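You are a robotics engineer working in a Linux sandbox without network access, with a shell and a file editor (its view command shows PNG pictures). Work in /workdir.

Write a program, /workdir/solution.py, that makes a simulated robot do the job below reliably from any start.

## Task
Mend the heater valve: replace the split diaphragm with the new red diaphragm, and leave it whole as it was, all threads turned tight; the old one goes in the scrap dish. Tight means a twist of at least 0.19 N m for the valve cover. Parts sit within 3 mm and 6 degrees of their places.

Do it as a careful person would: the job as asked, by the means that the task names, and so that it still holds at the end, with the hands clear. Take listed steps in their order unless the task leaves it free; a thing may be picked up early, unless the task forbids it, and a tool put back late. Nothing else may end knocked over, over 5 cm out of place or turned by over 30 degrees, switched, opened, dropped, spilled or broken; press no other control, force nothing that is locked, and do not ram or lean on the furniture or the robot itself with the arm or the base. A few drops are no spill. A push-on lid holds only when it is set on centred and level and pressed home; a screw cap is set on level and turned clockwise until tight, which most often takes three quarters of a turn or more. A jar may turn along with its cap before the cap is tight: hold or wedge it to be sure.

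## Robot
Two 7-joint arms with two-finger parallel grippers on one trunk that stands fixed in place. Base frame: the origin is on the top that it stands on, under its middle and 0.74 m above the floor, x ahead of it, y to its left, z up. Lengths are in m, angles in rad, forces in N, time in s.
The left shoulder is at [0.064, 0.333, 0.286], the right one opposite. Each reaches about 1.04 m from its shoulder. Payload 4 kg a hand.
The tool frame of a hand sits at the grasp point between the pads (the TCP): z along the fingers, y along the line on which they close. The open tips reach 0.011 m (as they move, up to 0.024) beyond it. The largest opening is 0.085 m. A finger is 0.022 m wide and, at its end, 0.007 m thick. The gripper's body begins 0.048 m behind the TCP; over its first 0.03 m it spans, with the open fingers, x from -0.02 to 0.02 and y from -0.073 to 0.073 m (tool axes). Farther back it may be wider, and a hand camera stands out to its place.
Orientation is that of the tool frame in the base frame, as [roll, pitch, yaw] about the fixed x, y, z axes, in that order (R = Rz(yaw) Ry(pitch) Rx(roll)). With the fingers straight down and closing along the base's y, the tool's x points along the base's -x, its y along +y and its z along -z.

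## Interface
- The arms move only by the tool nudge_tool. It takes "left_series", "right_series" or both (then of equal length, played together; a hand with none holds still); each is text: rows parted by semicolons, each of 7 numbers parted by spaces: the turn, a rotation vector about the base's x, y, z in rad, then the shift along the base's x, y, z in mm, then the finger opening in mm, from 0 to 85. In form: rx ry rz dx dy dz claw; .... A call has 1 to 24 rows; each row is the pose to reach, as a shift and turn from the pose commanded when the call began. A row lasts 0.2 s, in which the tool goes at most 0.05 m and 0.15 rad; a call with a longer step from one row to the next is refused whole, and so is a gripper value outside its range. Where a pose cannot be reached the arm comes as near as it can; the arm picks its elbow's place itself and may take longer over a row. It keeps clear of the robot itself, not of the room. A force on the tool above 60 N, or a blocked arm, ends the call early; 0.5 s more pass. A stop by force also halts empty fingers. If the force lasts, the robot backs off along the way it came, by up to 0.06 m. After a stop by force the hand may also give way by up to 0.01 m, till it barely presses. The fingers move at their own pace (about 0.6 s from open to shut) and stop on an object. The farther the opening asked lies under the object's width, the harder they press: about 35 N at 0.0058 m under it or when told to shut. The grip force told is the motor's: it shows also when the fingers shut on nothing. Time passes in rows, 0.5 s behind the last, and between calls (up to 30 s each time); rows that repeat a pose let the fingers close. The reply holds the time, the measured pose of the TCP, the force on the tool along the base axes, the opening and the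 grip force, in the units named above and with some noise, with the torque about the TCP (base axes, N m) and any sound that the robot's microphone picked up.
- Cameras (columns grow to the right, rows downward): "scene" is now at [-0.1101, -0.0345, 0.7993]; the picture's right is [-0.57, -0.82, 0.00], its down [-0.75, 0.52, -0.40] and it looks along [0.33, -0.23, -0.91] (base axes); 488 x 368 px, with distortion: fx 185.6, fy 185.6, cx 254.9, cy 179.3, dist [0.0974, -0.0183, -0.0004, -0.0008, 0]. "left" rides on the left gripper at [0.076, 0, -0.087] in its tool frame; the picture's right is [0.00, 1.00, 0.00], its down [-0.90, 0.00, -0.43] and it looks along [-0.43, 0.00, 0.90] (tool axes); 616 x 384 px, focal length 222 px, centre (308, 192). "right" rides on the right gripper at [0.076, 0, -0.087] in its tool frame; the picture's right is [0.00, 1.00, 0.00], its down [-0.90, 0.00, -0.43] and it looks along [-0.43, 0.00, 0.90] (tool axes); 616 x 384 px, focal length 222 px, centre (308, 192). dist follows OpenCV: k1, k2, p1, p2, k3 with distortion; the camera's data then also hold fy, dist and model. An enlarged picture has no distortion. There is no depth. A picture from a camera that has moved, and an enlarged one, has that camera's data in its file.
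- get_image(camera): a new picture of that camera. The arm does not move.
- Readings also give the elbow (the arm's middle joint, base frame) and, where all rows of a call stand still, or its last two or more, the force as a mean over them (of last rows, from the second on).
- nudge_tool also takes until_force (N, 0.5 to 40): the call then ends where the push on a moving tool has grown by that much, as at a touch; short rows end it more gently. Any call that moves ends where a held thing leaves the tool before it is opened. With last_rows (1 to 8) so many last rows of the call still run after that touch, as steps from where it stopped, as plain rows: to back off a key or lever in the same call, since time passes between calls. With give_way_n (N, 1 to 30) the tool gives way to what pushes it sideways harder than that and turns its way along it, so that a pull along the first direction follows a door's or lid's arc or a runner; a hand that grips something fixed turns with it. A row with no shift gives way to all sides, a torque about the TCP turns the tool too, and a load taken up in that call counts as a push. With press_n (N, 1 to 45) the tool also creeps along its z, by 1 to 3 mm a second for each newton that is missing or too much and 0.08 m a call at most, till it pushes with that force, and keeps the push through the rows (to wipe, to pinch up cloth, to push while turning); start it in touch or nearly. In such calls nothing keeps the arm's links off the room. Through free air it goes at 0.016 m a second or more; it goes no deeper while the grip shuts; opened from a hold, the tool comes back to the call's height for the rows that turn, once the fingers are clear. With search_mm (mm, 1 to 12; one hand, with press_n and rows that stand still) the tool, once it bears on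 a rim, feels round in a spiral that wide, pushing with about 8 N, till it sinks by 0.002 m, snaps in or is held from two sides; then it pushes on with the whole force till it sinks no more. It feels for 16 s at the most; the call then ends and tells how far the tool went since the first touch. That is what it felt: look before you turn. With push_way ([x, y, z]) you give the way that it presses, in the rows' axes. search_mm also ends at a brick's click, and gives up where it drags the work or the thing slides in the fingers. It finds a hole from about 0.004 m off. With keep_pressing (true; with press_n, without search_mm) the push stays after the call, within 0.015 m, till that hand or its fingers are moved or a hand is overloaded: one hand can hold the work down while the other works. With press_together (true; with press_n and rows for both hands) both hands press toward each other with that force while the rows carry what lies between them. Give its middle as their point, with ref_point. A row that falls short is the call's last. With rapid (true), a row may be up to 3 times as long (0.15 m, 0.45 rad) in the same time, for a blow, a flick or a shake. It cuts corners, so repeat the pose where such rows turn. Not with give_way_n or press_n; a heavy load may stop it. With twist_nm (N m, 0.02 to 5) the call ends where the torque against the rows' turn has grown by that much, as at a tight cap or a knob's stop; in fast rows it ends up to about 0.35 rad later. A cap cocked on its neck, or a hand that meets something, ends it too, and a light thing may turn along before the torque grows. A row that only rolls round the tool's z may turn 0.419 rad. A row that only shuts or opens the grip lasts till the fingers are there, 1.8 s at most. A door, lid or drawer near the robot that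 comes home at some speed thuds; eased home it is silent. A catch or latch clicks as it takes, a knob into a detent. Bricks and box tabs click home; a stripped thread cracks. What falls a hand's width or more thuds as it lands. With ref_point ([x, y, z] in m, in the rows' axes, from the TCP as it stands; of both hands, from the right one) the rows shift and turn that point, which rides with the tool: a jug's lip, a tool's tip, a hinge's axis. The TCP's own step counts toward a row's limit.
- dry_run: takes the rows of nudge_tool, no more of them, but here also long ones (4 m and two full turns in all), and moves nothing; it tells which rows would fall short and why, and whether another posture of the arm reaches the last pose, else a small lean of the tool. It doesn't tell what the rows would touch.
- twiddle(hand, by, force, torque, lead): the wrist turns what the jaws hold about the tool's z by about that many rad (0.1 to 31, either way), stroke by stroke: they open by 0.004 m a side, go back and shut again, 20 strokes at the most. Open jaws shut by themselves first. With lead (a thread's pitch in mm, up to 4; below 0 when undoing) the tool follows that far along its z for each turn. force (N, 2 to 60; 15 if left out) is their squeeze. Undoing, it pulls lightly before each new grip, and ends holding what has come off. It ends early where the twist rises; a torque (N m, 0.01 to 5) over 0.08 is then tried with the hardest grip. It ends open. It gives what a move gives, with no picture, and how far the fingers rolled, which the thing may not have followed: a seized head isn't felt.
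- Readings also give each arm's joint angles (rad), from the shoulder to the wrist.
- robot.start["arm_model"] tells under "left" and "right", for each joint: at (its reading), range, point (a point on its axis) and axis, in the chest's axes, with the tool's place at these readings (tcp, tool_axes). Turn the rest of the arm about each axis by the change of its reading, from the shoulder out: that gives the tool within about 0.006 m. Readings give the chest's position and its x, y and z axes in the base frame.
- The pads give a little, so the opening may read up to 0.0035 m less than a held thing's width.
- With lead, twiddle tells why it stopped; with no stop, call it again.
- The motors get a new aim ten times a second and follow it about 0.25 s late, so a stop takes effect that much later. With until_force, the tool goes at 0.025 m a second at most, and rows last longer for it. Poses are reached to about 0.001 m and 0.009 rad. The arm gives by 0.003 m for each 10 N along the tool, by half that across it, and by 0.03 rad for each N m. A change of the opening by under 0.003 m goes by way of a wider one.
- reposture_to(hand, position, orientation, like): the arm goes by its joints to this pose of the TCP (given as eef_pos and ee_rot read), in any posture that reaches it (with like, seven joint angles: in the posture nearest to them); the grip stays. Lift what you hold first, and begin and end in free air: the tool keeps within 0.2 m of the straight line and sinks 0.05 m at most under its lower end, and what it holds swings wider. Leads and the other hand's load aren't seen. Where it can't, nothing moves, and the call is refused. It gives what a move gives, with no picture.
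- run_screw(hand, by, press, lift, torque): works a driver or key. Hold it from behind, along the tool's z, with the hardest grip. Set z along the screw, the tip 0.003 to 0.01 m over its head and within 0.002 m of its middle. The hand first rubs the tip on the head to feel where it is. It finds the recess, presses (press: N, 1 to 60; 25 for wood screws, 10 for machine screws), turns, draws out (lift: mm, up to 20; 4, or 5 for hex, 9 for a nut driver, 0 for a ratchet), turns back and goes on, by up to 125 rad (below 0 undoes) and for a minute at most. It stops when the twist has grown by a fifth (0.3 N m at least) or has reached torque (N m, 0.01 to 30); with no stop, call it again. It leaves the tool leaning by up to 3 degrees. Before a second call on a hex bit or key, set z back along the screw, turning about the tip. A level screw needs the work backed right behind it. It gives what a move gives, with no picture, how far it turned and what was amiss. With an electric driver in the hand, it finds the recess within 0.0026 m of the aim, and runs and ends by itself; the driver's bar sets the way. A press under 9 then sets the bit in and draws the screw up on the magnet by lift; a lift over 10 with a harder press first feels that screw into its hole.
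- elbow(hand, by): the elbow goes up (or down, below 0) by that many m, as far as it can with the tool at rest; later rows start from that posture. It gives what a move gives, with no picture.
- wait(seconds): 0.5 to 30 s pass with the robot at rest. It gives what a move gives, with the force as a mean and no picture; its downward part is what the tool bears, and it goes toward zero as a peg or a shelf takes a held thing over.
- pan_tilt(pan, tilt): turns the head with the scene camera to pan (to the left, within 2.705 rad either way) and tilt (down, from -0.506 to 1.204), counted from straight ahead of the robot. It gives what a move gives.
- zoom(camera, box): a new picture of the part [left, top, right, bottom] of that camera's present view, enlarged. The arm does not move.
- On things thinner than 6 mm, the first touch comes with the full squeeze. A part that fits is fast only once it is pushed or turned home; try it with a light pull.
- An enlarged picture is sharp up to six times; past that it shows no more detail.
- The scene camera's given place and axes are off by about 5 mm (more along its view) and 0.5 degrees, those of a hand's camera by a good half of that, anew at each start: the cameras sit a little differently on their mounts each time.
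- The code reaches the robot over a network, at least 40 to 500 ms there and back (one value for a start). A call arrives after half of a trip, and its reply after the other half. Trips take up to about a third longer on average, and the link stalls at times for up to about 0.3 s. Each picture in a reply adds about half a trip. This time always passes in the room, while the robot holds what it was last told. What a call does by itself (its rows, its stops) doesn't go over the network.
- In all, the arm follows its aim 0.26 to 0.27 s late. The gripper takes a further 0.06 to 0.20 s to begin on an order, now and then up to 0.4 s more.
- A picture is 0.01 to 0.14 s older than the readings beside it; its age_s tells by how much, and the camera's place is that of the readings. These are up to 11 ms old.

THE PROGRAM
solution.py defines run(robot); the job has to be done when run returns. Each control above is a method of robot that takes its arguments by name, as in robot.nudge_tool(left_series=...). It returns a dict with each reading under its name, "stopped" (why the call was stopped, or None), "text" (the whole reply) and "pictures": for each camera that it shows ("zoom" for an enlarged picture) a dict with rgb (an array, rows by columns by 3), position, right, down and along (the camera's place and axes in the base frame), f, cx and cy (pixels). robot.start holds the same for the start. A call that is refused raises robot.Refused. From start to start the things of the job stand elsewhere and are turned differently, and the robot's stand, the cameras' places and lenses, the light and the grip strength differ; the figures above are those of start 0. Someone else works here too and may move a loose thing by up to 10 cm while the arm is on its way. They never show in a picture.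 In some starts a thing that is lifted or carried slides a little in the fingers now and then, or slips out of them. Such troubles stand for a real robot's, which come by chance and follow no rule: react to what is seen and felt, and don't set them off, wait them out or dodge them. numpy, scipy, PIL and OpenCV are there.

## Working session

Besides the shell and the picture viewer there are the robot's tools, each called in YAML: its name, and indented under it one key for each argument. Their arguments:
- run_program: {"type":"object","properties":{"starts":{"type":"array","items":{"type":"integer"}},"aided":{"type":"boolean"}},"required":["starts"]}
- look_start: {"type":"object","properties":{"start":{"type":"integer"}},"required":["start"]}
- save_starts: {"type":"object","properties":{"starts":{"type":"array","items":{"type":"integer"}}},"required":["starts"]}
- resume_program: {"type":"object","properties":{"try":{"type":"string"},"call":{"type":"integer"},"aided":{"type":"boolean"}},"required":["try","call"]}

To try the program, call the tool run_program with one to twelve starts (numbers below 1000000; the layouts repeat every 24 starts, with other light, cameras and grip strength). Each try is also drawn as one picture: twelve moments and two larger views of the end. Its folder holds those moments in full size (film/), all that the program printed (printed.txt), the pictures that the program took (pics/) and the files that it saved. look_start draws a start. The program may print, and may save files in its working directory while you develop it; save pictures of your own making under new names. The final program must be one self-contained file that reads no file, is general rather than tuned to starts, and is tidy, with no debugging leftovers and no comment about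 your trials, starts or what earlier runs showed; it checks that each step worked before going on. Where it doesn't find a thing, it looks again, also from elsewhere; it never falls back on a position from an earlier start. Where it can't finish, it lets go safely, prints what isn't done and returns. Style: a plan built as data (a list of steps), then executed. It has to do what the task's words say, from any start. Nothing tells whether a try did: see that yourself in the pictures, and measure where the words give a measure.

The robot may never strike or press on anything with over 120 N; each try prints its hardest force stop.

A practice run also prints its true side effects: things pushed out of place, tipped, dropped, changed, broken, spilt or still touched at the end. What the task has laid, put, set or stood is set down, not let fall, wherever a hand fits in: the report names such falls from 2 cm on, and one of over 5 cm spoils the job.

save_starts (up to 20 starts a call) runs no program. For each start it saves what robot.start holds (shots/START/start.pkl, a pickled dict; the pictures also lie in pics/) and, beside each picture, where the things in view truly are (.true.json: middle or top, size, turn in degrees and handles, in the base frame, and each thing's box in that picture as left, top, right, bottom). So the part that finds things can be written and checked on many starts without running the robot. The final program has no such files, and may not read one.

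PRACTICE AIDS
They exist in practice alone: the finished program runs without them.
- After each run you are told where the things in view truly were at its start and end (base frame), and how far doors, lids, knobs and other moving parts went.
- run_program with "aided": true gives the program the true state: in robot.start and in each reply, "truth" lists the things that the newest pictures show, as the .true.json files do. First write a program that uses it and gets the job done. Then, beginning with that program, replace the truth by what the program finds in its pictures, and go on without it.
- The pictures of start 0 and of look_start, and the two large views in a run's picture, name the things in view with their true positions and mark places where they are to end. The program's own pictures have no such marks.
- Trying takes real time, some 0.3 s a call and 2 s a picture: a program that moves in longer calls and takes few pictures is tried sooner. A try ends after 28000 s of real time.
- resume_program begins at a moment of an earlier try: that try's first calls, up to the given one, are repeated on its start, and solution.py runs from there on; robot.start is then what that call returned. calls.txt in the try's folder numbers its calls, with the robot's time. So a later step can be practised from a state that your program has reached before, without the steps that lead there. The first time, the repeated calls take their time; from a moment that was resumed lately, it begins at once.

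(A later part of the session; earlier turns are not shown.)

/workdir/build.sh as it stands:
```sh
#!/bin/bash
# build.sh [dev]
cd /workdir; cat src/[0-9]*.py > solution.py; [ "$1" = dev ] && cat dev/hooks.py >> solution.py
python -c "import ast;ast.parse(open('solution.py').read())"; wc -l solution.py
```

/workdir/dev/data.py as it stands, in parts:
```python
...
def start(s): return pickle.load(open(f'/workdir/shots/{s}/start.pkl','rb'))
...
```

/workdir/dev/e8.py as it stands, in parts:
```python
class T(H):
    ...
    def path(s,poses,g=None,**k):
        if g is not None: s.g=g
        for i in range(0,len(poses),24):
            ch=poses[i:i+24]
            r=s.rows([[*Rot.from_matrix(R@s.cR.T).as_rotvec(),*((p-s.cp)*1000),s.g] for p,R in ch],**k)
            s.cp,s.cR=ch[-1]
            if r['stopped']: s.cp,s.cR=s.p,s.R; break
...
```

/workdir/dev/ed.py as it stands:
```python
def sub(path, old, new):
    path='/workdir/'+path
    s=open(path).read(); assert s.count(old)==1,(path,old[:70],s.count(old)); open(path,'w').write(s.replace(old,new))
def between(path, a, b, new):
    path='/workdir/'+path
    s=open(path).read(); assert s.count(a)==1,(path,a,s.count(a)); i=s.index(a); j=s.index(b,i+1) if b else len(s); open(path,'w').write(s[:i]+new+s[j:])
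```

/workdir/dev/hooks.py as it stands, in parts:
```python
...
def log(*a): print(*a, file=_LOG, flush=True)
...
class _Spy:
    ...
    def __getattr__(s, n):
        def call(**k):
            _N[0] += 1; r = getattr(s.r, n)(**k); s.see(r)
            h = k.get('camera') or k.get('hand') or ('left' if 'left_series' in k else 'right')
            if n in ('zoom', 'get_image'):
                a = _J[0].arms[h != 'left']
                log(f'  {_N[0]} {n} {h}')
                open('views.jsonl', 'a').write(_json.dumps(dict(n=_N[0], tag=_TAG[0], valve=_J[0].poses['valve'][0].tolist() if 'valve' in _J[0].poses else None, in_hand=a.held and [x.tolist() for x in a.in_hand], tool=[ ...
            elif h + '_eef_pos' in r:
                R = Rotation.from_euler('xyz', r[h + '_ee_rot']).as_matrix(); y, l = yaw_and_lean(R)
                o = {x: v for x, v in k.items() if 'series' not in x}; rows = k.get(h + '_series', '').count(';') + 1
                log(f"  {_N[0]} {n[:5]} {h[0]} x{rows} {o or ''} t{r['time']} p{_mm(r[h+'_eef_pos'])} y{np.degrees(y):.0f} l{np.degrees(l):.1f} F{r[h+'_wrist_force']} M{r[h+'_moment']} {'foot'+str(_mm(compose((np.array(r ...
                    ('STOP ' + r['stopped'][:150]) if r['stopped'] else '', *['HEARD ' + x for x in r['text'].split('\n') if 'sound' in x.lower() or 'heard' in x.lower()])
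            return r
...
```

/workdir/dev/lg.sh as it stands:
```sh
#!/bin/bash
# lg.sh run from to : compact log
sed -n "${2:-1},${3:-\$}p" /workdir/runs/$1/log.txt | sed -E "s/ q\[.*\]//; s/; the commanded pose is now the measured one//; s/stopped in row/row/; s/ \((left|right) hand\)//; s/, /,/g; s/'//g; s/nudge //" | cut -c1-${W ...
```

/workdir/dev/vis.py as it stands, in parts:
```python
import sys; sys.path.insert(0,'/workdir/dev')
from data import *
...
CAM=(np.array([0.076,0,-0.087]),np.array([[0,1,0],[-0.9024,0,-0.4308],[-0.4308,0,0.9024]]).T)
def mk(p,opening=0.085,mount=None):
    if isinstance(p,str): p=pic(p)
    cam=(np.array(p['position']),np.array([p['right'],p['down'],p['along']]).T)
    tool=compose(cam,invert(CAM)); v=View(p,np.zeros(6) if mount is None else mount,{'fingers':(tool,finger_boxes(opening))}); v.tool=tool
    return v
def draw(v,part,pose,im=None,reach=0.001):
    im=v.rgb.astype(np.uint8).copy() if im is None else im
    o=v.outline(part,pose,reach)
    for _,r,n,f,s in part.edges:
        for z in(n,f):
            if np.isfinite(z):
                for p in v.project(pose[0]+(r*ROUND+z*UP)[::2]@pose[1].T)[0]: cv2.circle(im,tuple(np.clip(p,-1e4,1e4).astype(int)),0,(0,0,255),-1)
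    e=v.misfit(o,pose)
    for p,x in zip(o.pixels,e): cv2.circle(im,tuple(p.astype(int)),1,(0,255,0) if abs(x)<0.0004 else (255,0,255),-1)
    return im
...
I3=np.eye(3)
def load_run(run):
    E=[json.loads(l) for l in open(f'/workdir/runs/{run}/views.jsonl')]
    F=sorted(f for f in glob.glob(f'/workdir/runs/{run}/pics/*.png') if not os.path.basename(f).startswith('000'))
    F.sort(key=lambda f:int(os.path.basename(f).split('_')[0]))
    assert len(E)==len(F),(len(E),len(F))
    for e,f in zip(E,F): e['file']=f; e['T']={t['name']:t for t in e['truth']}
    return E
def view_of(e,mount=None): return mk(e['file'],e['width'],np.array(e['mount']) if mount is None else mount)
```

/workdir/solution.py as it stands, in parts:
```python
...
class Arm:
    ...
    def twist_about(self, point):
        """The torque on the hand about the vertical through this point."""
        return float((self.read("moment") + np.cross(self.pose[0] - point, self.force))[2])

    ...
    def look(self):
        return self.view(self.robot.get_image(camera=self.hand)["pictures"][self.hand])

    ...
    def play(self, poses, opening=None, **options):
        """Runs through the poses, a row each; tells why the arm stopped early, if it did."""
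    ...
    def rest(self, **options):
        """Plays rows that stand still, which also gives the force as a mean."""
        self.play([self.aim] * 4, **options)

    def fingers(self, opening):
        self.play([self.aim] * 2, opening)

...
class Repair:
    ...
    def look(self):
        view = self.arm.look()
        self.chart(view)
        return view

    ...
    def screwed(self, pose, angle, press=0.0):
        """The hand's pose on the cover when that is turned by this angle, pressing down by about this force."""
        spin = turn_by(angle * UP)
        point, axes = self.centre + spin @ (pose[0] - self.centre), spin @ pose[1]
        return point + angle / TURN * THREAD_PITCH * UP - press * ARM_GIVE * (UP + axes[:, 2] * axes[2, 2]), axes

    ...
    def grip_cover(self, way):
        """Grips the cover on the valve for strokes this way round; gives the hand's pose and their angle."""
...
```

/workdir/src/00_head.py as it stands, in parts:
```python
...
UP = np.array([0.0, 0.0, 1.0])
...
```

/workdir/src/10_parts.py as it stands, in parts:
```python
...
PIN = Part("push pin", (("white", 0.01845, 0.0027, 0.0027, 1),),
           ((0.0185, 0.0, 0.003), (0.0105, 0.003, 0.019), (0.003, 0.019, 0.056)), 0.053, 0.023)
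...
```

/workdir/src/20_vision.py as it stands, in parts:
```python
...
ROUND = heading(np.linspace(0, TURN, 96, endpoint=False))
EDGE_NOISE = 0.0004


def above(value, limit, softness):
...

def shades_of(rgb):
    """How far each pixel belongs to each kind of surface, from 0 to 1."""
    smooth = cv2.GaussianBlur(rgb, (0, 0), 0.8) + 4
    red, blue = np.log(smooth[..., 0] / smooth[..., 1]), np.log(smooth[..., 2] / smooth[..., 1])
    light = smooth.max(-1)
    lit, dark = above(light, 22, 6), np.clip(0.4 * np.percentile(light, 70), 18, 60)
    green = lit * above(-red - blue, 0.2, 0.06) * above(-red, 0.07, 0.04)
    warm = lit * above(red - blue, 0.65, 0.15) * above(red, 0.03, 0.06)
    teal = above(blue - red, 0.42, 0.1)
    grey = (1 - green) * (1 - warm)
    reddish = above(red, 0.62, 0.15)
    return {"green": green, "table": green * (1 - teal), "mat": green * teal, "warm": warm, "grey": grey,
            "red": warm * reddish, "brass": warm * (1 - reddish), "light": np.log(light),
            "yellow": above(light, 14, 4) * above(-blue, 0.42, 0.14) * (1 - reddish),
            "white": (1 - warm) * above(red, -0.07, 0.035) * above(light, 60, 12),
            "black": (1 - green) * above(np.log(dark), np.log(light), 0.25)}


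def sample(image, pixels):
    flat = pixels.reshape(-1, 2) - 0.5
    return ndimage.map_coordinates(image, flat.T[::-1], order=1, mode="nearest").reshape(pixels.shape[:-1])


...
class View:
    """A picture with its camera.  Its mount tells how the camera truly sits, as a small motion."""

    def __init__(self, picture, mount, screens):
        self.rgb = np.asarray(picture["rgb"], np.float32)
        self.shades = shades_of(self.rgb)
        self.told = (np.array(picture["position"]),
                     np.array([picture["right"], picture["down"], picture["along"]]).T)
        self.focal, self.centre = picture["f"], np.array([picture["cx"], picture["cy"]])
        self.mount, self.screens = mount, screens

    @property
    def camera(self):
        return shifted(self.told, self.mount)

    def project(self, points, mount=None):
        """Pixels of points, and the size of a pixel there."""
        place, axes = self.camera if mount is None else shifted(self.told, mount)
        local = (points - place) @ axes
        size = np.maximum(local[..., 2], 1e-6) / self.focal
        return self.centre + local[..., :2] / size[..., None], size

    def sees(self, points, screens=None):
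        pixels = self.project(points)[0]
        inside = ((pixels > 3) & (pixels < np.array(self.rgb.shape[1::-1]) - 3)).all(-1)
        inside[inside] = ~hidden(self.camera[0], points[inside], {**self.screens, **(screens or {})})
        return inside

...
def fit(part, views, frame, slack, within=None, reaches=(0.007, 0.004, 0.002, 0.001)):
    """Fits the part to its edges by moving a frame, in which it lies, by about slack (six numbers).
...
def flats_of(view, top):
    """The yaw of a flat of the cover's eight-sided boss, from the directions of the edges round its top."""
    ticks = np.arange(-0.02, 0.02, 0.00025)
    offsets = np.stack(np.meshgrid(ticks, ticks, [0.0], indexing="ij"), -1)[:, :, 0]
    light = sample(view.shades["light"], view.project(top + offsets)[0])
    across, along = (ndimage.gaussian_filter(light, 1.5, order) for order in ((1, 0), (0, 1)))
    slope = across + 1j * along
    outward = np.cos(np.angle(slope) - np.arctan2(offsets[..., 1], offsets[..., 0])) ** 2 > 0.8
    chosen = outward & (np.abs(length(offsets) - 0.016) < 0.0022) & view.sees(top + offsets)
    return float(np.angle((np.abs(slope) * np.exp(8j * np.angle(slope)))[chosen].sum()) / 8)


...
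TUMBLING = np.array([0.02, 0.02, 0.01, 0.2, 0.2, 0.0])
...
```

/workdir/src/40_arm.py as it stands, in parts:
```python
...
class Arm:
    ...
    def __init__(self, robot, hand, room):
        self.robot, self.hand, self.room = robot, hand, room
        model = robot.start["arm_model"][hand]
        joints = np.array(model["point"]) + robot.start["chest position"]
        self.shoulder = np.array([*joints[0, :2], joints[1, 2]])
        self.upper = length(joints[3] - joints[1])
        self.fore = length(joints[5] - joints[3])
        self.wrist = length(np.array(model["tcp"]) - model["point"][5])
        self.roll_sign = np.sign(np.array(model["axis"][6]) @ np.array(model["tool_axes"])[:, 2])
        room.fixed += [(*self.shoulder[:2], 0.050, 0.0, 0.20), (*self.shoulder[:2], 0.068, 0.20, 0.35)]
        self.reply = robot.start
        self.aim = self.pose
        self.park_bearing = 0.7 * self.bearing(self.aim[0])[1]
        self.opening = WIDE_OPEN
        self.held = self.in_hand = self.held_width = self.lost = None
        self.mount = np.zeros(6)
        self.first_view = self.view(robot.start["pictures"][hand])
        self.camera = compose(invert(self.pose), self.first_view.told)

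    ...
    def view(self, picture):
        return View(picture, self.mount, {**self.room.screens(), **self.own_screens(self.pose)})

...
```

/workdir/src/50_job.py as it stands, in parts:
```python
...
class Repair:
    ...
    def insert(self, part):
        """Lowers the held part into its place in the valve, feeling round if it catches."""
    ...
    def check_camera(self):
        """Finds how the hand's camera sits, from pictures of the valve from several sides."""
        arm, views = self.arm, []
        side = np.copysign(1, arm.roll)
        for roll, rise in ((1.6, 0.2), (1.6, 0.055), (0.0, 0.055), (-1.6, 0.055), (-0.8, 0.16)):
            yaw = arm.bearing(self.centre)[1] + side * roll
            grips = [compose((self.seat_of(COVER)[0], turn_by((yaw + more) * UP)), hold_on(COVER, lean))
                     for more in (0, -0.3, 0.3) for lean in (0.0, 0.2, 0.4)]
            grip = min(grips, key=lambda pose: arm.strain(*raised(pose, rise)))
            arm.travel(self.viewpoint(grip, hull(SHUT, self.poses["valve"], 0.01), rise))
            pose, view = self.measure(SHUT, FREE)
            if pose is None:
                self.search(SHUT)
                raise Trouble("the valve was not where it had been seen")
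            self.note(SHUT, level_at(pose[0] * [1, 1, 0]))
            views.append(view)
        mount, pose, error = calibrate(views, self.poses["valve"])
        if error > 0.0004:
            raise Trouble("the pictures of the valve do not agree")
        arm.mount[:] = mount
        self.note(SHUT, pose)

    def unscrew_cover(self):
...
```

```bash
cd /workdir; n=$(grep -n '^!!.*tight' runs/024_start67/log.txt | head -1 | cut -d: -f1); W=170 dev/lg.sh 024_start67 $((n-34)) $((n+24)); python - <<'E'
import json
last=None
for l in open('/workdir/runs/024_start67/views.jsonl'):
    e=json.loads(l); T={t['name']:t for t in e['truth']}
    a=[(k,T[k].get('turn')) for k in ('heater valve','valve cover') if k in T]
    if a!=last: print(e['n'],a)
    last=a
print(T['heater valve'])
E
```

```text
  227 r x24 {twist_nm: 0.12} t511.0 p[248.0,-364.8,107.2] y-41 l29.6 F[3.6,2.1,3.8] M[-0.01,0.05,0.04]  w0.0326 g24.8 
  228 r x15 {twist_nm: 0.12} t514.8 p[244.7,-366.8,106.9] y-94 l29.7 F[6.3,2.2,4.6] M[-0.04,-0.2,0.02]  w0.0326 g25.0 
  229 r x2  t516.7 p[244.8,-366.8,106.8] y-94 l29.8 F[0.5,-0.2,0.0] M[0.02,0.01,-0.01]  w0.0537 g0.1 
  230 r x20  t521.4 p[247.2,-358.3,106.7] y41 l29.6 F[0.0,-0.4,0.7] M[0.04,0.0,0.01]  w0.0537 g0.1 
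  231 r x2  t522.9 p[248.4,-359.5,106.8] y41 l29.5 F[3.5,-4.0,-0.5] M[0.03,0.08,-0.01]  w0.0326 g24.4 
  232 r x24 {twist_nm: 0.12} t528.3 p[249.1,-365.3,106.1] y-34 l29.7 F[0.9,0.4,1.1] M[0.01,-0.03,-0.19]  w0.0326 g25.2 STOP row 23: the torque grew by the amount asked
  233 r x4  t529.8 p[249.0,-365.4,106.1] y-34 l29.6 F[1.1,-1.0,6.5] M[0.01,0.06,0.2]  w0.0326 g24.4 
    twist 0.198
  234 r x4  t531.3 p[248.9,-365.4,106.0] y-35 l29.6 F[1.9,-0.4,6.4] M[0.05,0.01,0.2]  w0.0326 g24.9 
    twist 0.203
  235 r x4  t532.7 p[248.9,-365.5,106.0] y-37 l29.7 F[-1.3,-0.9,5.5] M[0.03,0.05,0.21]  w0.0326 g25.3 
    twist 0.202
  236 r x4  t534.2 p[248.9,-365.6,106.0] y-38 l29.7 F[-1.9,-2.8,6.4] M[0.03,-0.01,0.25]  w0.0326 g25.2 
    twist 0.23
  237 r x4  t535.7 p[248.7,-365.6,105.9] y-40 l29.7 F[-0.2,-2.3,5.5] M[-0.01,0.03,0.25]  w0.0326 g25.6 
    twist 0.238
  238 r x4  t537.2 p[248.3,-365.7,106.3] y-41 l29.6 F[1.5,-0.5,6.3] M[0.0,0.0,0.19]  w0.0326 g24.9 
    twist 0.192
  239 r x4  t538.7 p[248.1,-365.7,106.1] y-43 l29.5 F[1.1,-0.6,6.7] M[0.01,0.02,0.24]  w0.0326 g24.9 
    twist 0.241
  240 r x4  t540.2 p[248.0,-365.7,106.0] y-44 l29.6 F[0.6,0.8,6.4] M[-0.01,0.0,0.2]  w0.0326 g25.1 
    twist 0.205
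  241 r x4  t541.9 p[248.0,-365.9,105.9] y-46 l29.6 F[0.2,0.1,4.1] M[-0.03,0.02,0.21]  w0.0326 g24.3 
    twist 0.211
  242 r x4  t543.4 p[248.0,-365.9,105.8] y-47 l29.6 F[-0.7,0.4,3.2] M[0.0,-0.02,0.18]  w0.0326 g24.6 
    twist 0.179
  243 r x4  t544.9 p[248.0,-365.9,105.7] y-49 l29.7 F[0.1,-0.2,3.8] M[0.03,0.05,0.16]  w0.0326 g24.2 
    twist 0.159
  244 r x4  t546.3 p[247.9,-365.9,105.7] y-50 l29.7 F[-0.4,0.2,3.0] M[-0.03,0.02,0.1]  w0.0325 g23.5 
    twist 0.099
  245 r x4  t547.8 p[247.5,-365.7,105.7] y-52 l29.8 F[-0.2,0.4,3.3] M[0.0,0.03,0.03]  w0.0325 g23.1 
    twist 0.031
  246 r x4  t549.3 p[247.1,-365.5,105.8] y-53 l29.9 F[1.7,1.8,3.4] M[0.06,-0.03,0.0]  w0.0318 g23.3 
    twist 0.011
!! Trouble(the cover does not get tight) [screw_on_cover,tighten]
  247 r x2  t551.2 p[247.1,-365.5,105.8] y-53 l29.9 F[-0.4,-0.6,0.1] M[-0.01,-0.01,0.0]  w0.0537 g0.1 
  248 r x7  t553.3 p[247.2,-366.7,170.1] y-53 l29.8 F[-0.1,0.1,-0.3] M[0.05,-0.02,-0.04]  w0.0537 g0.1 
== screw the cover tight
  249 r x14  t556.9 p[247.2,-358.3,160.0] y42 l29.8 F[0.2,0.7,1.0] M[0.0,0.0,-0.01]  w0.0537 g0.1 
  250 r x1  t557.7 p[248.0,-359.9,158.3] y41 l29.7 F[0.3,0.5,-0.2] M[0.01,0.0,-0.02]  w0.0537 g0.1 
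  251 zoom right
    fit valve  q0.94 at[244.0,-363.0,0.8] tilt0.0 err[-1.0,0.0,0.8] T0 
  252 r x2  t559.4 p[246.4,-361.0,153.9] y49 l20.1 F[0.4,0.6,0.0] M[0.03,-0.03,-0.04]  w0.0537 g0.0 
  253 r x10 {until_force: 8} t562.0 p[246.3,-361.4,105.4] y49 l20.2 F[0.7,-0.6,0.5] M[-0.01,0.01,-0.03]  w0.0537 g0.1 
  254 zoom right
    fit valve  q1.00 at[245.0,-362.3,0.8] tilt0.0 err[-0.0,0.7,0.8] T0 
  255 r x1  t563.3 p[247.2,-360.5,105.8] y49 l20.2 F[0.1,-0.3,-0.9] M[0.0,0.01,0.0]  w0.0537 g0.2 
  256 r x2  t564.5 p[247.0,-360.3,105.7] y49 l20.2 F[-0.7,1.7,-0.6] M[0.05,0.1,-0.03]  w0.0327 g24.3 
  257 r x24 {twist_nm: 0.12} t565.7 p[247.0,-360.3,105.7] y48 l20.2 F[-0.5,-0.2,-0.1] M[0.01,0.03,-0.29]  w0.0327 g24.8 STOP row 3: the torque grew by the amount asked
  258 r x4  t567.2 p[247.1,-360.3,105.7] y48 l20.3 F[-0.6,-0.3,6.8] M[0.02,0.01,0.22]  w0.0327 g24.2 
    twist 0.221
  259 r x4  t568.7 p[247.2,-360.2,105.5] y46 l20.4 F[-0.9,-0.3,5.4] M[0.01,0.06,0.19]  w0.0327 g25.1 
    twist 0.191
  260 r x4  t570.1 p[247.3,-360.3,105.4] y45 l20.5 F[-0.4,-0.2,7.0] M[-0.02,0.04,0.18]  w0.0327 g24.8 
    twist 0.18
  261 r x4  t571.6 p[247.3,-360.4,105.3] y43 l20.3 F[-0.5,-1.1,5.9] M[-0.05,0.03,0.17]  w0.0327 g24.6 
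    twist 0.168
  262 r x4  t573.1 p[247.4,-360.2,105.2] y42 l20.4 F[0.3,-0.3,6.1] M[-0.03,0.03,0.13]  w0.0327 g24.7 
    twist 0.129
4 [('heater valve', None), ('valve cover', None)]
{'name': 'heater valve', 'centre': [0.245, -0.362, 0.028], 'size': [0.12, 0.09, 0.056], 'yaw': -41.0, 'tilt': 0, 'foot_top_z': [0.0, 0.056]}
```

```bash
cd /workdir; cat > dev/yaws.py <<'E'
import json,sys,glob
for d in sorted(glob.glob(f'/workdir/runs/{sys.argv[1]}*')):
    last=None; out=[]
    for l in open(d+'/views.jsonl'):
        e=json.loads(l); T={t['name']:t for t in e['truth']}
        a=[T[k].get('yaw') for k in ('heater valve',) if k in T]
        if a and a!=last: out.append(f"{e['n']}:{a[0]:.0f}")
        last=a or last
    print(d[-7:],' '.join(out))
E
python dev/yaws.py 024; python dev/yaws.py 018;  ls runs/024_start67; cat runs/024_start67/*.txt | grep -v '^ \|^==\|^[0-9]' | tail -20 | cut -c1-400
```

```text
start60 4:151 193:152 249:151
start61 4:172 169:171 278:169
start62 4:-53 69:-52
start63 4:-37
start64 5:-44 71:-43
start65 5:156 77:157
start66 4:-91 67:-85
start67 4:-105 67:-40 251:-41
start68 4:137
start69 5:-62
start70 5:-105 73:-99 202:-100
start71 4:-169
start48 4:57 62:55 264:53
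start49 7:-43 188:-45
start50 4:-38 69:-35
start51 4:96 70:98 130:97 184:98 232:97
start52 4:-172 62:-171 190:-172
start53 4:154 76:155
start54 4:-134
start55 4:-31
start56 4:-90 230:-91
start57 4:5 65:4 95:2 128:3 152:1
start58 4:-173 70:-172
start59 4:-88 227:-90
calls.txt
film
film.png
log.txt
pics
printed.txt
solution.py
views.jsonl
!! Trouble('the red diaphragm is not between the fingers') ['fit_in', 'pick_up', 'close_on']
!! Trouble('the cover does not get tight') ['screw_on_cover', 'tighten']
!! Trouble('the cover does not get tight') ['screw_on_cover', 'tighten']
!! Trouble('the cover does not get tight') ['screw_on_cover', 'tighten']
!! Trouble('the cover does not get tight') ['screw_on_cover', 'tighten']
!! Trouble('the cover does not get tight') ['screw_on_cover', 'tighten']
!! Trouble('the cover does not get tight') ['screw_on_cover', 'tighten']
!! Trouble('the cover does not get tight') ['screw_on_cover', 'tighten']
!! Trouble('the cover does not get tight') ['screw_on_cover', 'tighten']
cpu 40.909094326 calls 421
fit the red diaphragm: the red diaphragm is not between the fingers
screw the cover tight: the cover does not get tight
screw the cover tight: the cover does not get tight
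screw the cover tight: the cover does not get tight
screw the cover tight: the cover does not get tight
screw the cover tight: the cover does not get tight
screw the cover tight: the cover does not get tight
screw the cover tight: the cover does not get tight
screw the cover tight: the cover does not get tight
Not done: screw the cover tight; see that the split diaphragm is still in the dish; take the hand clear
```

```bash
cd /workdir; for s in 024_start67 024_start66 024_start70 024_start69 024_start63 018_start50; do echo "-- $s"; n=$(grep -n '^== unscrew' runs/$s/log.txt | head -1 | cut -d: -f1); W=170 dev/lg.sh $s $n $((n+22)) | grep -A5 -B1 ' x2 .*w0.03' | head -8; done
```

```text
-- 024_start67
  30 r x1  t63.5 p[245.5,-367.6,105.4] y-82 l20.0 F[-0.1,0.7,0.1] M[-0.02,0.0,0.04]  w0.053 g0.1 
  31 r x2  t65.0 p[247.3,-367.7,105.7] y-82 l19.9 F[2.5,0.5,0.8] M[-0.01,0.06,0.07]  w0.0329 g24.5 
  32 r x24  t70.5 p[249.4,-362.5,104.9] y-1 l19.8 F[2.1,3.6,3.9] M[-0.01,0.08,-0.09]  w0.0303 g24.7 
  33 r x15  t74.1 p[247.8,-359.2,105.3] y53 l19.8 F[1.6,5.3,3.4] M[-0.04,0.04,-0.02]  w0.0303 g24.5 
  34 r x2  t75.8 p[247.8,-359.2,105.2] y53 l19.9 F[-0.2,-0.2,0.0] M[-0.03,0.02,0.04]  w0.0532 g0.0 
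  35 r x20  t80.5 p[245.9,-367.4,106.0] y-82 l20.4 F[-0.1,0.9,-1.2] M[-0.02,0.01,0.01]  w0.0532 g0.1 
  36 r x2  t82.0 p[246.1,-366.9,106.5] y-82 l19.9 F[2.2,0.2,-0.1] M[0.0,0.02,0.02]  w0.0304 g24.8 
  37 r x20  t86.7 p[247.8,-359.4,107.0] y53 l19.8 F[0.4,6.9,0.2] M[0.01,0.0,-0.03]  w0.0304 g24.5 
-- 024_start66
  30 l x1  t65.9 p[171.9,226.2,105.9] y-114 l30.0 F[-0.6,0.1,1.4] M[-0.01,-0.08,-0.03]  w0.053 g0.0 
  31 l x2  t67.3 p[172.4,225.9,105.9] y-114 l30.0 F[2.9,-0.4,-0.5] M[0.02,0.05,-0.03]  w0.0328 g21.8 
  32 l x24  t72.7 p[180.5,229.7,104.6] y-33 l29.9 F[3.8,5.5,5.0] M[-0.07,0.0,-0.13]  w0.0304 g21.3 
  33 l x15  t76.3 p[178.1,234.0,104.5] y21 l29.8 F[-0.5,10.0,4.2] M[0.16,0.17,-0.12]  w0.0304 g21.9 
  34 l x2  t77.9 p[178.1,234.1,104.5] y21 l29.8 F[-0.5,0.9,-1.4] M[-0.01,0.02,-0.01]  w0.053 g0.1 
  35 l x20  t82.5 p[172.5,225.4,106.3] y-114 l29.8 F[-0.4,0.3,-0.6] M[0.02,-0.02,0.0]  w0.053 g0.1 
  36 l x2  t83.8 p[170.5,227.1,106.9] y-114 l29.8 F[-6.8,3.2,2.5] M[0.06,0.18,-0.01]  w0.0301 g21.5 
  37 l x20  t88.4 p[175.6,232.7,107.0] y21 l30.4 F[-5.6,1.1,1.6] M[-0.2,0.02,-0.06]  w0.0301 g21.8 
-- 024_start70
  32 l x1  t75.8 p[232.0,257.0,105.2] y-82 l20.2 F[0.1,0.2,0.4] M[-0.01,0.0,0.05]  w0.053 g0.0 
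  33 l x2  t77.2 p[231.1,257.0,105.5] y-82 l20.2 F[-1.9,-1.3,1.0] M[-0.03,0.09,0.0]  w0.033 g32.5 
  34 l x24  t82.9 p[234.3,260.2,104.8] y-0 l20.0 F[-0.5,0.4,6.8] M[0.02,-0.02,-0.04]  w0.0306 g33.2 
  35 l x15  t86.8 p[232.6,263.0,105.1] y53 l20.0 F[-2.0,3.5,3.5] M[0.04,-0.04,-0.07]  w0.0306 g32.8 
  36 l x2  t88.8 p[232.6,263.0,105.0] y53 l20.0 F[-0.1,-0.2,0.7] M[-0.01,-0.02,0.0]  w0.0532 g0.0 
  37 l x20  t93.8 p[231.7,255.8,106.5] y-82 l20.0 F[-0.2,-0.3,-0.4] M[0.01,-0.02,-0.03]  w0.0532 g0.2 
  38 l x2  t95.4 p[231.4,255.8,106.1] y-82 l20.0 F[-2.1,-0.8,0.6] M[-0.02,-0.02,0.0]  w0.0306 g32.7 
  39 l x20  t100.3 p[233.1,263.2,106.8] y53 l20.0 F[-2.7,1.6,0.6] M[-0.03,-0.07,-0.05]  w0.0306 g33.0 
-- 024_start69
  39 r x1  t73.6 p[281.9,-368.9,104.6] y-85 l9.6 F[-0.4,0.2,0.6] M[-0.05,0.0,-0.02]  w0.053 g0.1 
  40 r x2  t75.0 p[280.8,-369.0,104.8] y-85 l9.7 F[-2.7,0.8,1.2] M[-0.01,-0.03,0.02]  w0.0325 g19.8 
  41 r x24  t80.5 p[281.8,-367.6,102.6] y-3 l9.8 F[-4.2,-1.0,4.4] M[-0.17,0.1,-0.08]  w0.0302 g20.1 
  42 r x15  t84.2 p[281.7,-366.4,102.9] y50 l9.8 F[-2.0,1.8,4.4] M[-0.02,-0.02,-0.06]  w0.0302 g19.4 
  43 r x2  t86.1 p[281.7,-366.4,102.9] y50 l9.8 F[0.4,-1.1,-0.6] M[0.01,-0.02,0.0]  w0.0534 g0.2 
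  44 r x20  t90.7 p[282.0,-368.6,105.0] y-85 l9.7 F[-0.4,-0.6,0.0] M[0.02,0.03,-0.01]  w0.0534 g0.1 
  45 r x2  t92.2 p[280.8,-368.6,105.0] y-85 l9.7 F[-2.6,-0.4,1.1] M[-0.03,-0.04,-0.03]  w0.0305 g20.0 
  46 r x20  t96.9 p[281.4,-366.7,105.7] y50 l9.9 F[-2.8,-2.6,4.2] M[-0.09,0.15,-0.07]  w0.0305 g19.8 
-- 024_start63
  30 r x1  t66.5 p[351.1,-228.6,102.2] y-59 l-0.1 F[-0.1,0.4,-0.5] M[-0.03,-0.01,0.04]  w0.053 g0.1 
  31 r x2  t68.1 p[350.4,-229.1,102.1] y-59 l-0.1 F[-1.3,-1.7,0.9] M[-0.01,0.03,-0.04]  w0.0328 g26.5 
  32 r x24  t73.5 p[349.5,-230.3,101.0] y22 l0.3 F[-5.9,-4.1,2.9] M[-0.21,0.09,-0.05]  w0.0304 g26.6 
  33 r x24  t79.0 p[351.2,-230.7,101.4] y106 l0.3 F[-0.5,-5.6,0.8] M[-0.2,-0.06,-0.03]  w0.0304 g26.5 
  34 r x4  t80.4 p[351.4,-230.6,101.5] y120 l0.3 F[-0.8,-4.2,0.1] M[-0.23,-0.04,-0.03]  w0.0304 g26.9 
  35 r x2  t82.2 p[351.5,-230.6,101.4] y120 l0.3 F[-0.6,-0.3,-0.9] M[0.04,0.05,-0.04]  w0.0529 g0.0 
  36 r x24  t87.7 p[351.2,-228.8,103.5] y-39 l0.1 F[0.2,-0.6,0.0] M[0.07,0.02,0.04]  w0.0529 g0.1 
  37 r x3  t88.9 p[351.4,-228.9,103.4] y-60 l0.2 F[-1.2,0.1,-0.2] M[0.0,-0.01,-0.02]  w0.0529 g0.1 
-- 018_start50
  30 r x1  t67.5 p[262.6,-205.4,102.9] y-60 l0.1 F[0.3,0.4,1.0] M[0.01,-0.03,0.04]  w0.0534 g0.1 
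  31 r x2  t68.9 p[262.6,-205.6,101.7] y-60 l0.2 F[1.4,0.1,-0.2] M[0.0,0.02,-0.05]  w0.0326 g33.9 
  32 r x24  t74.3 p[262.3,-206.7,101.1] y21 l0.2 F[-0.2,-5.5,1.6] M[0.04,-0.04,-0.06]  w0.0303 g33.0 
  33 r x24  t79.7 p[263.5,-205.7,101.5] y106 l0.2 F[3.7,-2.3,0.0] M[-0.08,0.04,-0.05]  w0.0303 g33.0 
  34 r x4  t81.2 p[263.7,-205.6,101.6] y120 l0.2 F[1.4,-3.7,4.5] M[0.06,0.02,-0.06]  w0.0303 g33.2 
  35 r x2  t82.8 p[263.7,-205.6,101.5] y120 l0.2 F[-0.2,0.4,-0.1] M[-0.01,-0.04,0.01]  w0.0532 g0.1 
  36 r x24  t88.3 p[262.4,-204.7,103.5] y-39 l-0.0 F[-0.2,-0.2,-1.0] M[-0.04,-0.01,0.02]  w0.0532 g0.0 
  37 r x3  t89.5 p[262.6,-204.5,104.3] y-60 l0.1 F[0.1,-0.1,0.6] M[-0.01,-0.03,0.0]  w0.0532 g0.1 
```

```bash
cd /workdir; cat > /tmp/e1.py <<'E'
import sys; sys.path.insert(0,'/workdir/dev')
from ed import *
V='src/20_vision.py'; A='src/40_arm.py'; J='src/50_job.py'
sub(V,'''EDGE_NOISE = 0.0004
''','''EDGE_NOISE = 0.0004
TABLE_HUE, STEEL_HUE = (-0.245, -0.155), (0.0, 0.0)
''')
sub(V,'''def shades_of(rgb):
    """How far each pixel belongs to each kind of surface, from 0 to 1."""
    smooth = cv2.GaussianBlur(rgb, (0, 0), 0.8) + 4
    red, blue = np.log(smooth[..., 0] / smooth[..., 1]), np.log(smooth[..., 2] / smooth[..., 1])
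    light = smooth.max(-1)
''','''def hues_of(rgb):
    """The hue of each pixel, as the logarithms of red and of blue over green, and its brightness."""
    smooth = cv2.GaussianBlur(rgb, (0, 0), 0.8) + 4
    return np.log(smooth[..., 0] / smooth[..., 1]), np.log(smooth[..., 2] / smooth[..., 1]), smooth.max(-1)


def white_balance(views, hue):
    """The gains of red, green and blue that bring the surface of about this hue to just that hue."""
    red, blue, light = hues_of(np.vstack([view.rgb for view in views]))
    red, blue = red - hue[0], blue - hue[1]
    chosen = (np.abs(red + blue) < 0.18) & (np.abs(red - blue) < 0.5) & (light > 40) & (light < 235)
    return np.exp([-np.median(red[chosen]), 0, -np.median(blue[chosen])]) if chosen.sum() > 2000 else np.ones(3)


def shades_of(rgb):
    """How far each pixel belongs to each kind of surface, from 0 to 1."""
    red, blue, light = hues_of(rgb)
''')
sub(V,'''    """A picture with its camera.  Its mount tells how the camera truly sits, as a small motion."""

    def __init__(self, picture, mount, screens):
        self.rgb = np.asarray(picture["rgb"], np.float32)
''','''    """A picture with its camera.  The gains take out the camera's colour cast, and the mount tells
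    how it truly sits, as a small motion."""

    def __init__(self, picture, gains, mount, screens):
        self.rgb = (picture["rgb"] * gains).astype(np.float32)
''')
sub(V,'''    """The yaw of a flat of the cover's eight-sided boss, from the directions of the edges round its top."""''',
'''    """The yaw of the narrowest grip on the cover's eight-sided boss, which lies midway between the
    directions of the edges that are seen round its top."""''')
sub(V,'''np.angle((np.abs(slope) * np.exp(8j * np.angle(slope)))[chosen].sum()) / 8)''','''np.angle(-(np.abs(slope) * np.exp(8j * np.angle(slope)))[chosen].sum()) / 8)''')
sub(A,'''        self.mount = np.zeros(6)
''','''        self.gains, self.mount = np.ones(3), np.zeros(6)
        self.gains *= white_balance([self.view(robot.start["pictures"][hand])], TABLE_HUE)
''')
sub(A,'''View(picture, self.mount, {''','''View(picture, self.gains, self.mount, {''')
sub(J,'''        arm.mount[:] = mount
''','''        arm.mount[:] = mount
        arm.gains *= white_balance(views, STEEL_HUE)
''')
sub(J,'''"""Finds how the hand's camera sits, from pictures of the valve from several sides."""''','''"""Finds how the hand's camera sits, and its colour cast, from pictures of the valve from several sides."""''')
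sub('dev/hooks.py','mount=a.mount.tolist(),','mount=a.mount.tolist(), gains=a.gains.tolist(),')
sub('dev/vis.py','def mk(p,opening=0.085,mount=None):','def mk(p,opening=0.085,mount=None,gains=np.ones(3)):')
sub('dev/vis.py','View(p,np.zeros(6)','View(p,gains,np.zeros(6)')
sub('dev/vis.py',"if mount is None else mount)\n","if mount is None else mount,np.array(e.get('gains',[1,1,1.])))\n")
sub('dev/vis.py',"im=v.rgb.astype(np.uint8).copy() if im is None else im\n    o=","im=v.rgb.clip(0,255).astype(np.uint8).copy() if im is None else im\n    o=")
sub('dev/vis.py',"im=v.rgb.astype(np.uint8).copy() if im is None else im\n    H","im=v.rgb.clip(0,255).astype(np.uint8).copy() if im is None else im\n    H")
E
python /tmp/e1.py; cd dev; cat > t_w4.py <<'E'
from vis import *
for run in sorted(os.path.basename(d) for d in glob.glob('/workdir/runs/018_*')+glob.glob('/workdir/runs/024_*')):
    E=load_run(run); Z=[e for e in E if 'zoom' in e['file'] and not np.any(e['mount'])]; hand=Z[0]['hand']
    g1=white_balance([mk(f'/workdir/runs/{run}/pics/000_{hand}.png')],TABLE_HUE)
    for e in E: e['gains']=g1
    g2=g1*white_balance([view_of(e) for e in Z],STEEL_HUE)
    for e in E: e['gains']=g2
    pin=[];q=[]
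    for e in E:
        T=e['T'].get('push pin')
        if 'zoom' in e['file'] and T and T['tilt']<3 and 'valve cover' not in e['fitted'] and e['held']!='valve cover' and len(pin)<8:
            v=view_of(e); foot=np.array(T['centre'])-0.028*UP; pts=foot+0.0145*ROUND+0.003*UP; s=v.sees(pts)
            if s.sum()>50:
                r,b,l=hues_of(v.rgb); px=v.project(pts[s])[0]; pin.append([np.median(sample(x,px)) for x in (r,b,l)])
                q.append(fit(PIN,[v],(foot+[0.002,-0.002,0.001],I3),TUMBLING)[1])
    print(run,np.log(g1[[0,2]]).round(2),np.log(g2[[0,2]]).round(2),'pin',np.median(pin,0).round(2),np.round(q,2))
E
python t_w4.py
```

```text
018_start48 [-0.04  0.05] [-0.04  0.03] pin [  0.03  -0.09 174.99] [0.88 0.84 1.   0.94 0.85 0.99 0.97 0.01]
018_start49 [-0.01  0.04] [-0.04  0.02] pin [  0.02  -0.08 131.25] [1.   0.84 1.   1.   0.87 1.   1.   0.  ]
018_start50 [-0.05 -0.07] [ 0.02 -0.05] pin [  0.03  -0.1  196.82] [1.   0.87 1.   1.   0.85 0.91 1.   0.  ]
018_start51 [ 0.02 -0.01] [ 0.01 -0.01] pin [  0.03  -0.07 167.58] [1.   0.87 1.   1.   0.9  0.79 0.92 1.  ]
018_start52 [-0.06  0.02] [-0.04  0.02] pin [  0.04  -0.09 154.8 ] [0.89 0.83 0.95 0.88 0.82 0.67 0.89 0.  ]
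018_start53 [-0.04 -0.03] [ 0.   -0.01] pin [  0.03  -0.09 157.99] [1.   0.88 1.   1.   0.85 0.95 1.   0.  ]
018_start54 [ 0.02 -0.07] [-0.01 -0.05] pin [  0.03  -0.09 165.34] [0.98 0.85 1.   0.97 0.86 0.97 0.99 0.  ]
018_start55 [ 0.06 -0.05] [ 0.04 -0.03] pin [  0.03  -0.08 104.25] [1.   0.84 1.   0.97 0.86 0.99 0.01]
018_start56 [-0.01 -0.01] [-0.02 -0.  ] pin [  0.02  -0.07 223.71] [0.98 0.85 0.87 0.53 0.97 1.   0.86 0.99]
018_start57 [-0.03  0.01] [-0.    0.01] pin [  0.25  -1.29 157.84] [0.1  0.   0.   0.   0.   0.01 0.   0.17]
018_start58 [-0.07 -0.03] [-0.04 -0.  ] pin [  0.03  -0.09 179.51] [1.   0.88 1.   1.   0.87 0.96 1.   0.1 ]
018_start59 [-0.05  0.11] [-0.05  0.06] pin [  0.01  -0.09 125.33] [0.9  0.84 1.   0.86 0.83 0.97 0.91 0.  ]
024_start60 [-0.13  0.09] [-0.14  0.11] pin [  0.01  -0.07 153.33] [1.   0.84 1.   1.   1.   0.87 0.98 1.  ]
024_start61 [ 0.03 -0.03] [ 0.04 -0.02] pin [  0.03  -0.09 198.98] [1.   0.88 1.   1.   1.   0.83 1.   1.  ]
024_start62 [-0.01  0.04] [0.01 0.03] pin [  0.04  -0.1  179.57] [0.99 0.83 1.   1.   0.17 1.   1.   0.9 ]
024_start63 [-0.06  0.  ] [-0.05  0.02] pin [  0.01  -0.07 168.94] [1.   0.87 1.   0.99 1.   0.84 0.98 1.  ]
024_start64 [0.1  0.01] [0.07 0.01] pin [  0.03  -0.07 134.79] [1.   0.86 1.   1.   1.   0.87 0.98 0.95]
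024_start65 [ 0.18 -0.11] [ 0.19 -0.1 ] pin [  0.05  -0.09 142.44] [1.  0.9 1.  1. ]
024_start66 [ 0.01 -0.05] [ 0.05 -0.02] pin [  0.04  -0.08 219.71] [0.88 0.84 0.93 0.91 0.89 0.82 0.69 0.89]
024_start67 [-0.02  0.05] [-0.03  0.04] pin [  0.02  -0.07 151.11] [0.98 0.86 0.86 0.98 0.95 0.85 0.96 1.  ]
024_start68 [-0.06  0.01] [-0.01  0.02] pin [  0.03  -0.08 202.23] [1.   0.85 1.   1.   1.   0.87 1.   1.  ]
024_start69 [0.01 0.04] [-0.01  0.02] pin [  0.03  -0.09 156.62] [0.95 0.84 0.85 0.99 0.95 0.85 1.   0.99]
024_start70 [-0.05 -0.02] [-0.01 -0.02] pin [  0.15  -0.64 158.9 ] [0.   0.   0.   0.   0.99 0.86 1.   1.  ]
024_start71 [-0.02 -0.06] [ 0.02 -0.05] pin [  0.03  -0.09 178.1 ] [1.   0.84 1.   1.   1.   0.86 1.   1.  ]
```

```bash
cd /workdir; cat > dev/exp_loose.py <<'E'

def _exp(self):
    arm=self.arm
    start,angle=self.grip_cover(1)
    log('PRESS')
    for f in (8,12,16):
        arm.play([arm.aim]*8,press_n=f,push_way=[0,0,-1]); arm.rest()
    start=arm.pose
    for k in range(1,21):
        arm.play([self.screwed(arm.aim,0.025)]*5,press_n=16,push_way=[0,0,-1])
        arm.twist_about(self.centre)
        if k%5==0: arm.look(); log('yaw',_T['heater valve']['yaw'],_T['valve cover']['yaw'])
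    arm.fingers(0.055)
PLAN=PLAN[:2]+[('exp',_exp)]
ATTEMPTS=2
E
./build.sh dev; cat dev/exp_loose.py >> solution.py
```

```text
1715 solution.py
```

run_program:
  starts: [67,69,70]
  aided: true

```text
start 67: the program ran to its end; ended at 113 s after 62 calls; force stops 0; side effects: none; picture: runs/025_start67/film.png
truly, at the start (base frame, m): heater valve middle [0.247, -0.363, 0.028], turned -105.0 degrees; red diaphragm middle [0.401, -0.276, 0.009], turned 150.0 degrees; valve cover middle [0.247, -0.363, 0.072], turned -105.0 degrees; scrap top [0.384, -0.491, 0.004], turned -68.0 degrees; scrap dish middle [0.384, -0.491, 0.01], turned -68.0 degrees; heater valve leaflet middle [0.452, -0.087, 0.133], turned -47.0 degrees
truly, at the end (base frame, m): heater valve middle [0.246, -0.363, 0.028], turned -104.0 degrees; red diaphragm middle [0.401, -0.276, 0.009], turned 150.0 degrees; push pin middle [0.246, -0.363, 0.081], turned -104.0 degrees; valve cover middle [0.246, -0.363, 0.073], turned -77.0 degrees; scrap dish middle [0.384, -0.491, 0.01], turned -68.0 degrees; repair mat middle [0.132, -0.138, 0.004], turned -25.0 degrees; heater valve leaflet middle [0.452, -0.087, 0.133], turned -47.0 degrees
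The valve is mended.

start 69: the program ran to its end; ended at 119 s after 71 calls; force stops 0; side effects: none; picture: runs/025_start69/film.png
truly, at the start (base frame, m): heater valve middle [0.281, -0.367, 0.028], turned -62.0 degrees; red diaphragm middle [0.161, -0.16, 0.017], turned 56.0 degrees; valve cover middle [0.281, -0.367, 0.072], turned -62.0 degrees; scrap top [0.411, -0.456, 0.004], turned -52.0 degrees; scrap dish middle [0.411, -0.456, 0.01], turned -52.0 degrees; heater valve leaflet middle [0.478, -0.12, 0.133], turned -34.0 degrees
truly, at the end (base frame, m): heater valve middle [0.281, -0.367, 0.028], turned -62.0 degrees; red diaphragm middle [0.161, -0.16, 0.017], turned 56.0 degrees; push pin middle [0.281, -0.367, 0.081], turned -62.0 degrees; valve cover middle [0.281, -0.367, 0.073], turned -35.0 degrees; scrap top [0.411, -0.456, 0.004], turned -52.0 degrees; scrap dish middle [0.411, -0.456, 0.01], turned -52.0 degrees; repair mat middle [0.144, -0.16, 0.004], turned -49.0 degrees; heater valve leaflet middle [0.478, -0.12, 0.133], turned -34.0 degrees
The valve is mended.

start 70: the program ran to its end; ended at 132 s after 63 calls; force stops 0; side effects: none; picture: runs/025_start70/film.png
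truly, at the start (base frame, m): heater valve middle [0.231, 0.26, 0.028], turned -105.0 degrees; red diaphragm middle [0.279, 0.431, 0.014], turned -82.0 degrees; push pin middle [0.231, 0.26, 0.081], turned -105.0 degrees; valve cover middle [0.231, 0.26, 0.072], turned -105.0 degrees; scrap top [0.149, 0.077, 0.004], turned -87.0 degrees; heater valve leaflet middle [0.452, 0.23, 0.133], turned -93.0 degrees; scrap dish middle [0.149, 0.077, 0.01], turned -87.0 degrees; repair mat middle [0.175, 0.49, 0.004], turned -90.0 degrees
truly, at the end (base frame, m): heater valve middle [0.231, 0.26, 0.028], turned -105.0 degrees; red diaphragm middle [0.279, 0.431, 0.014], turned -82.0 degrees; push pin middle [0.231, 0.26, 0.081], turned -105.0 degrees; valve cover middle [0.231, 0.26, 0.073], turned -77.0 degrees; scrap top [0.149, 0.077, 0.004], turned -87.0 degrees; heater valve leaflet middle [0.452, 0.23, 0.133], turned -93.0 degrees; scrap dish middle [0.149, 0.077, 0.01], turned -87.0 degrees; repair mat middle [0.175, 0.49, 0.004], turned -90.0 degrees
The valve is mended.
```

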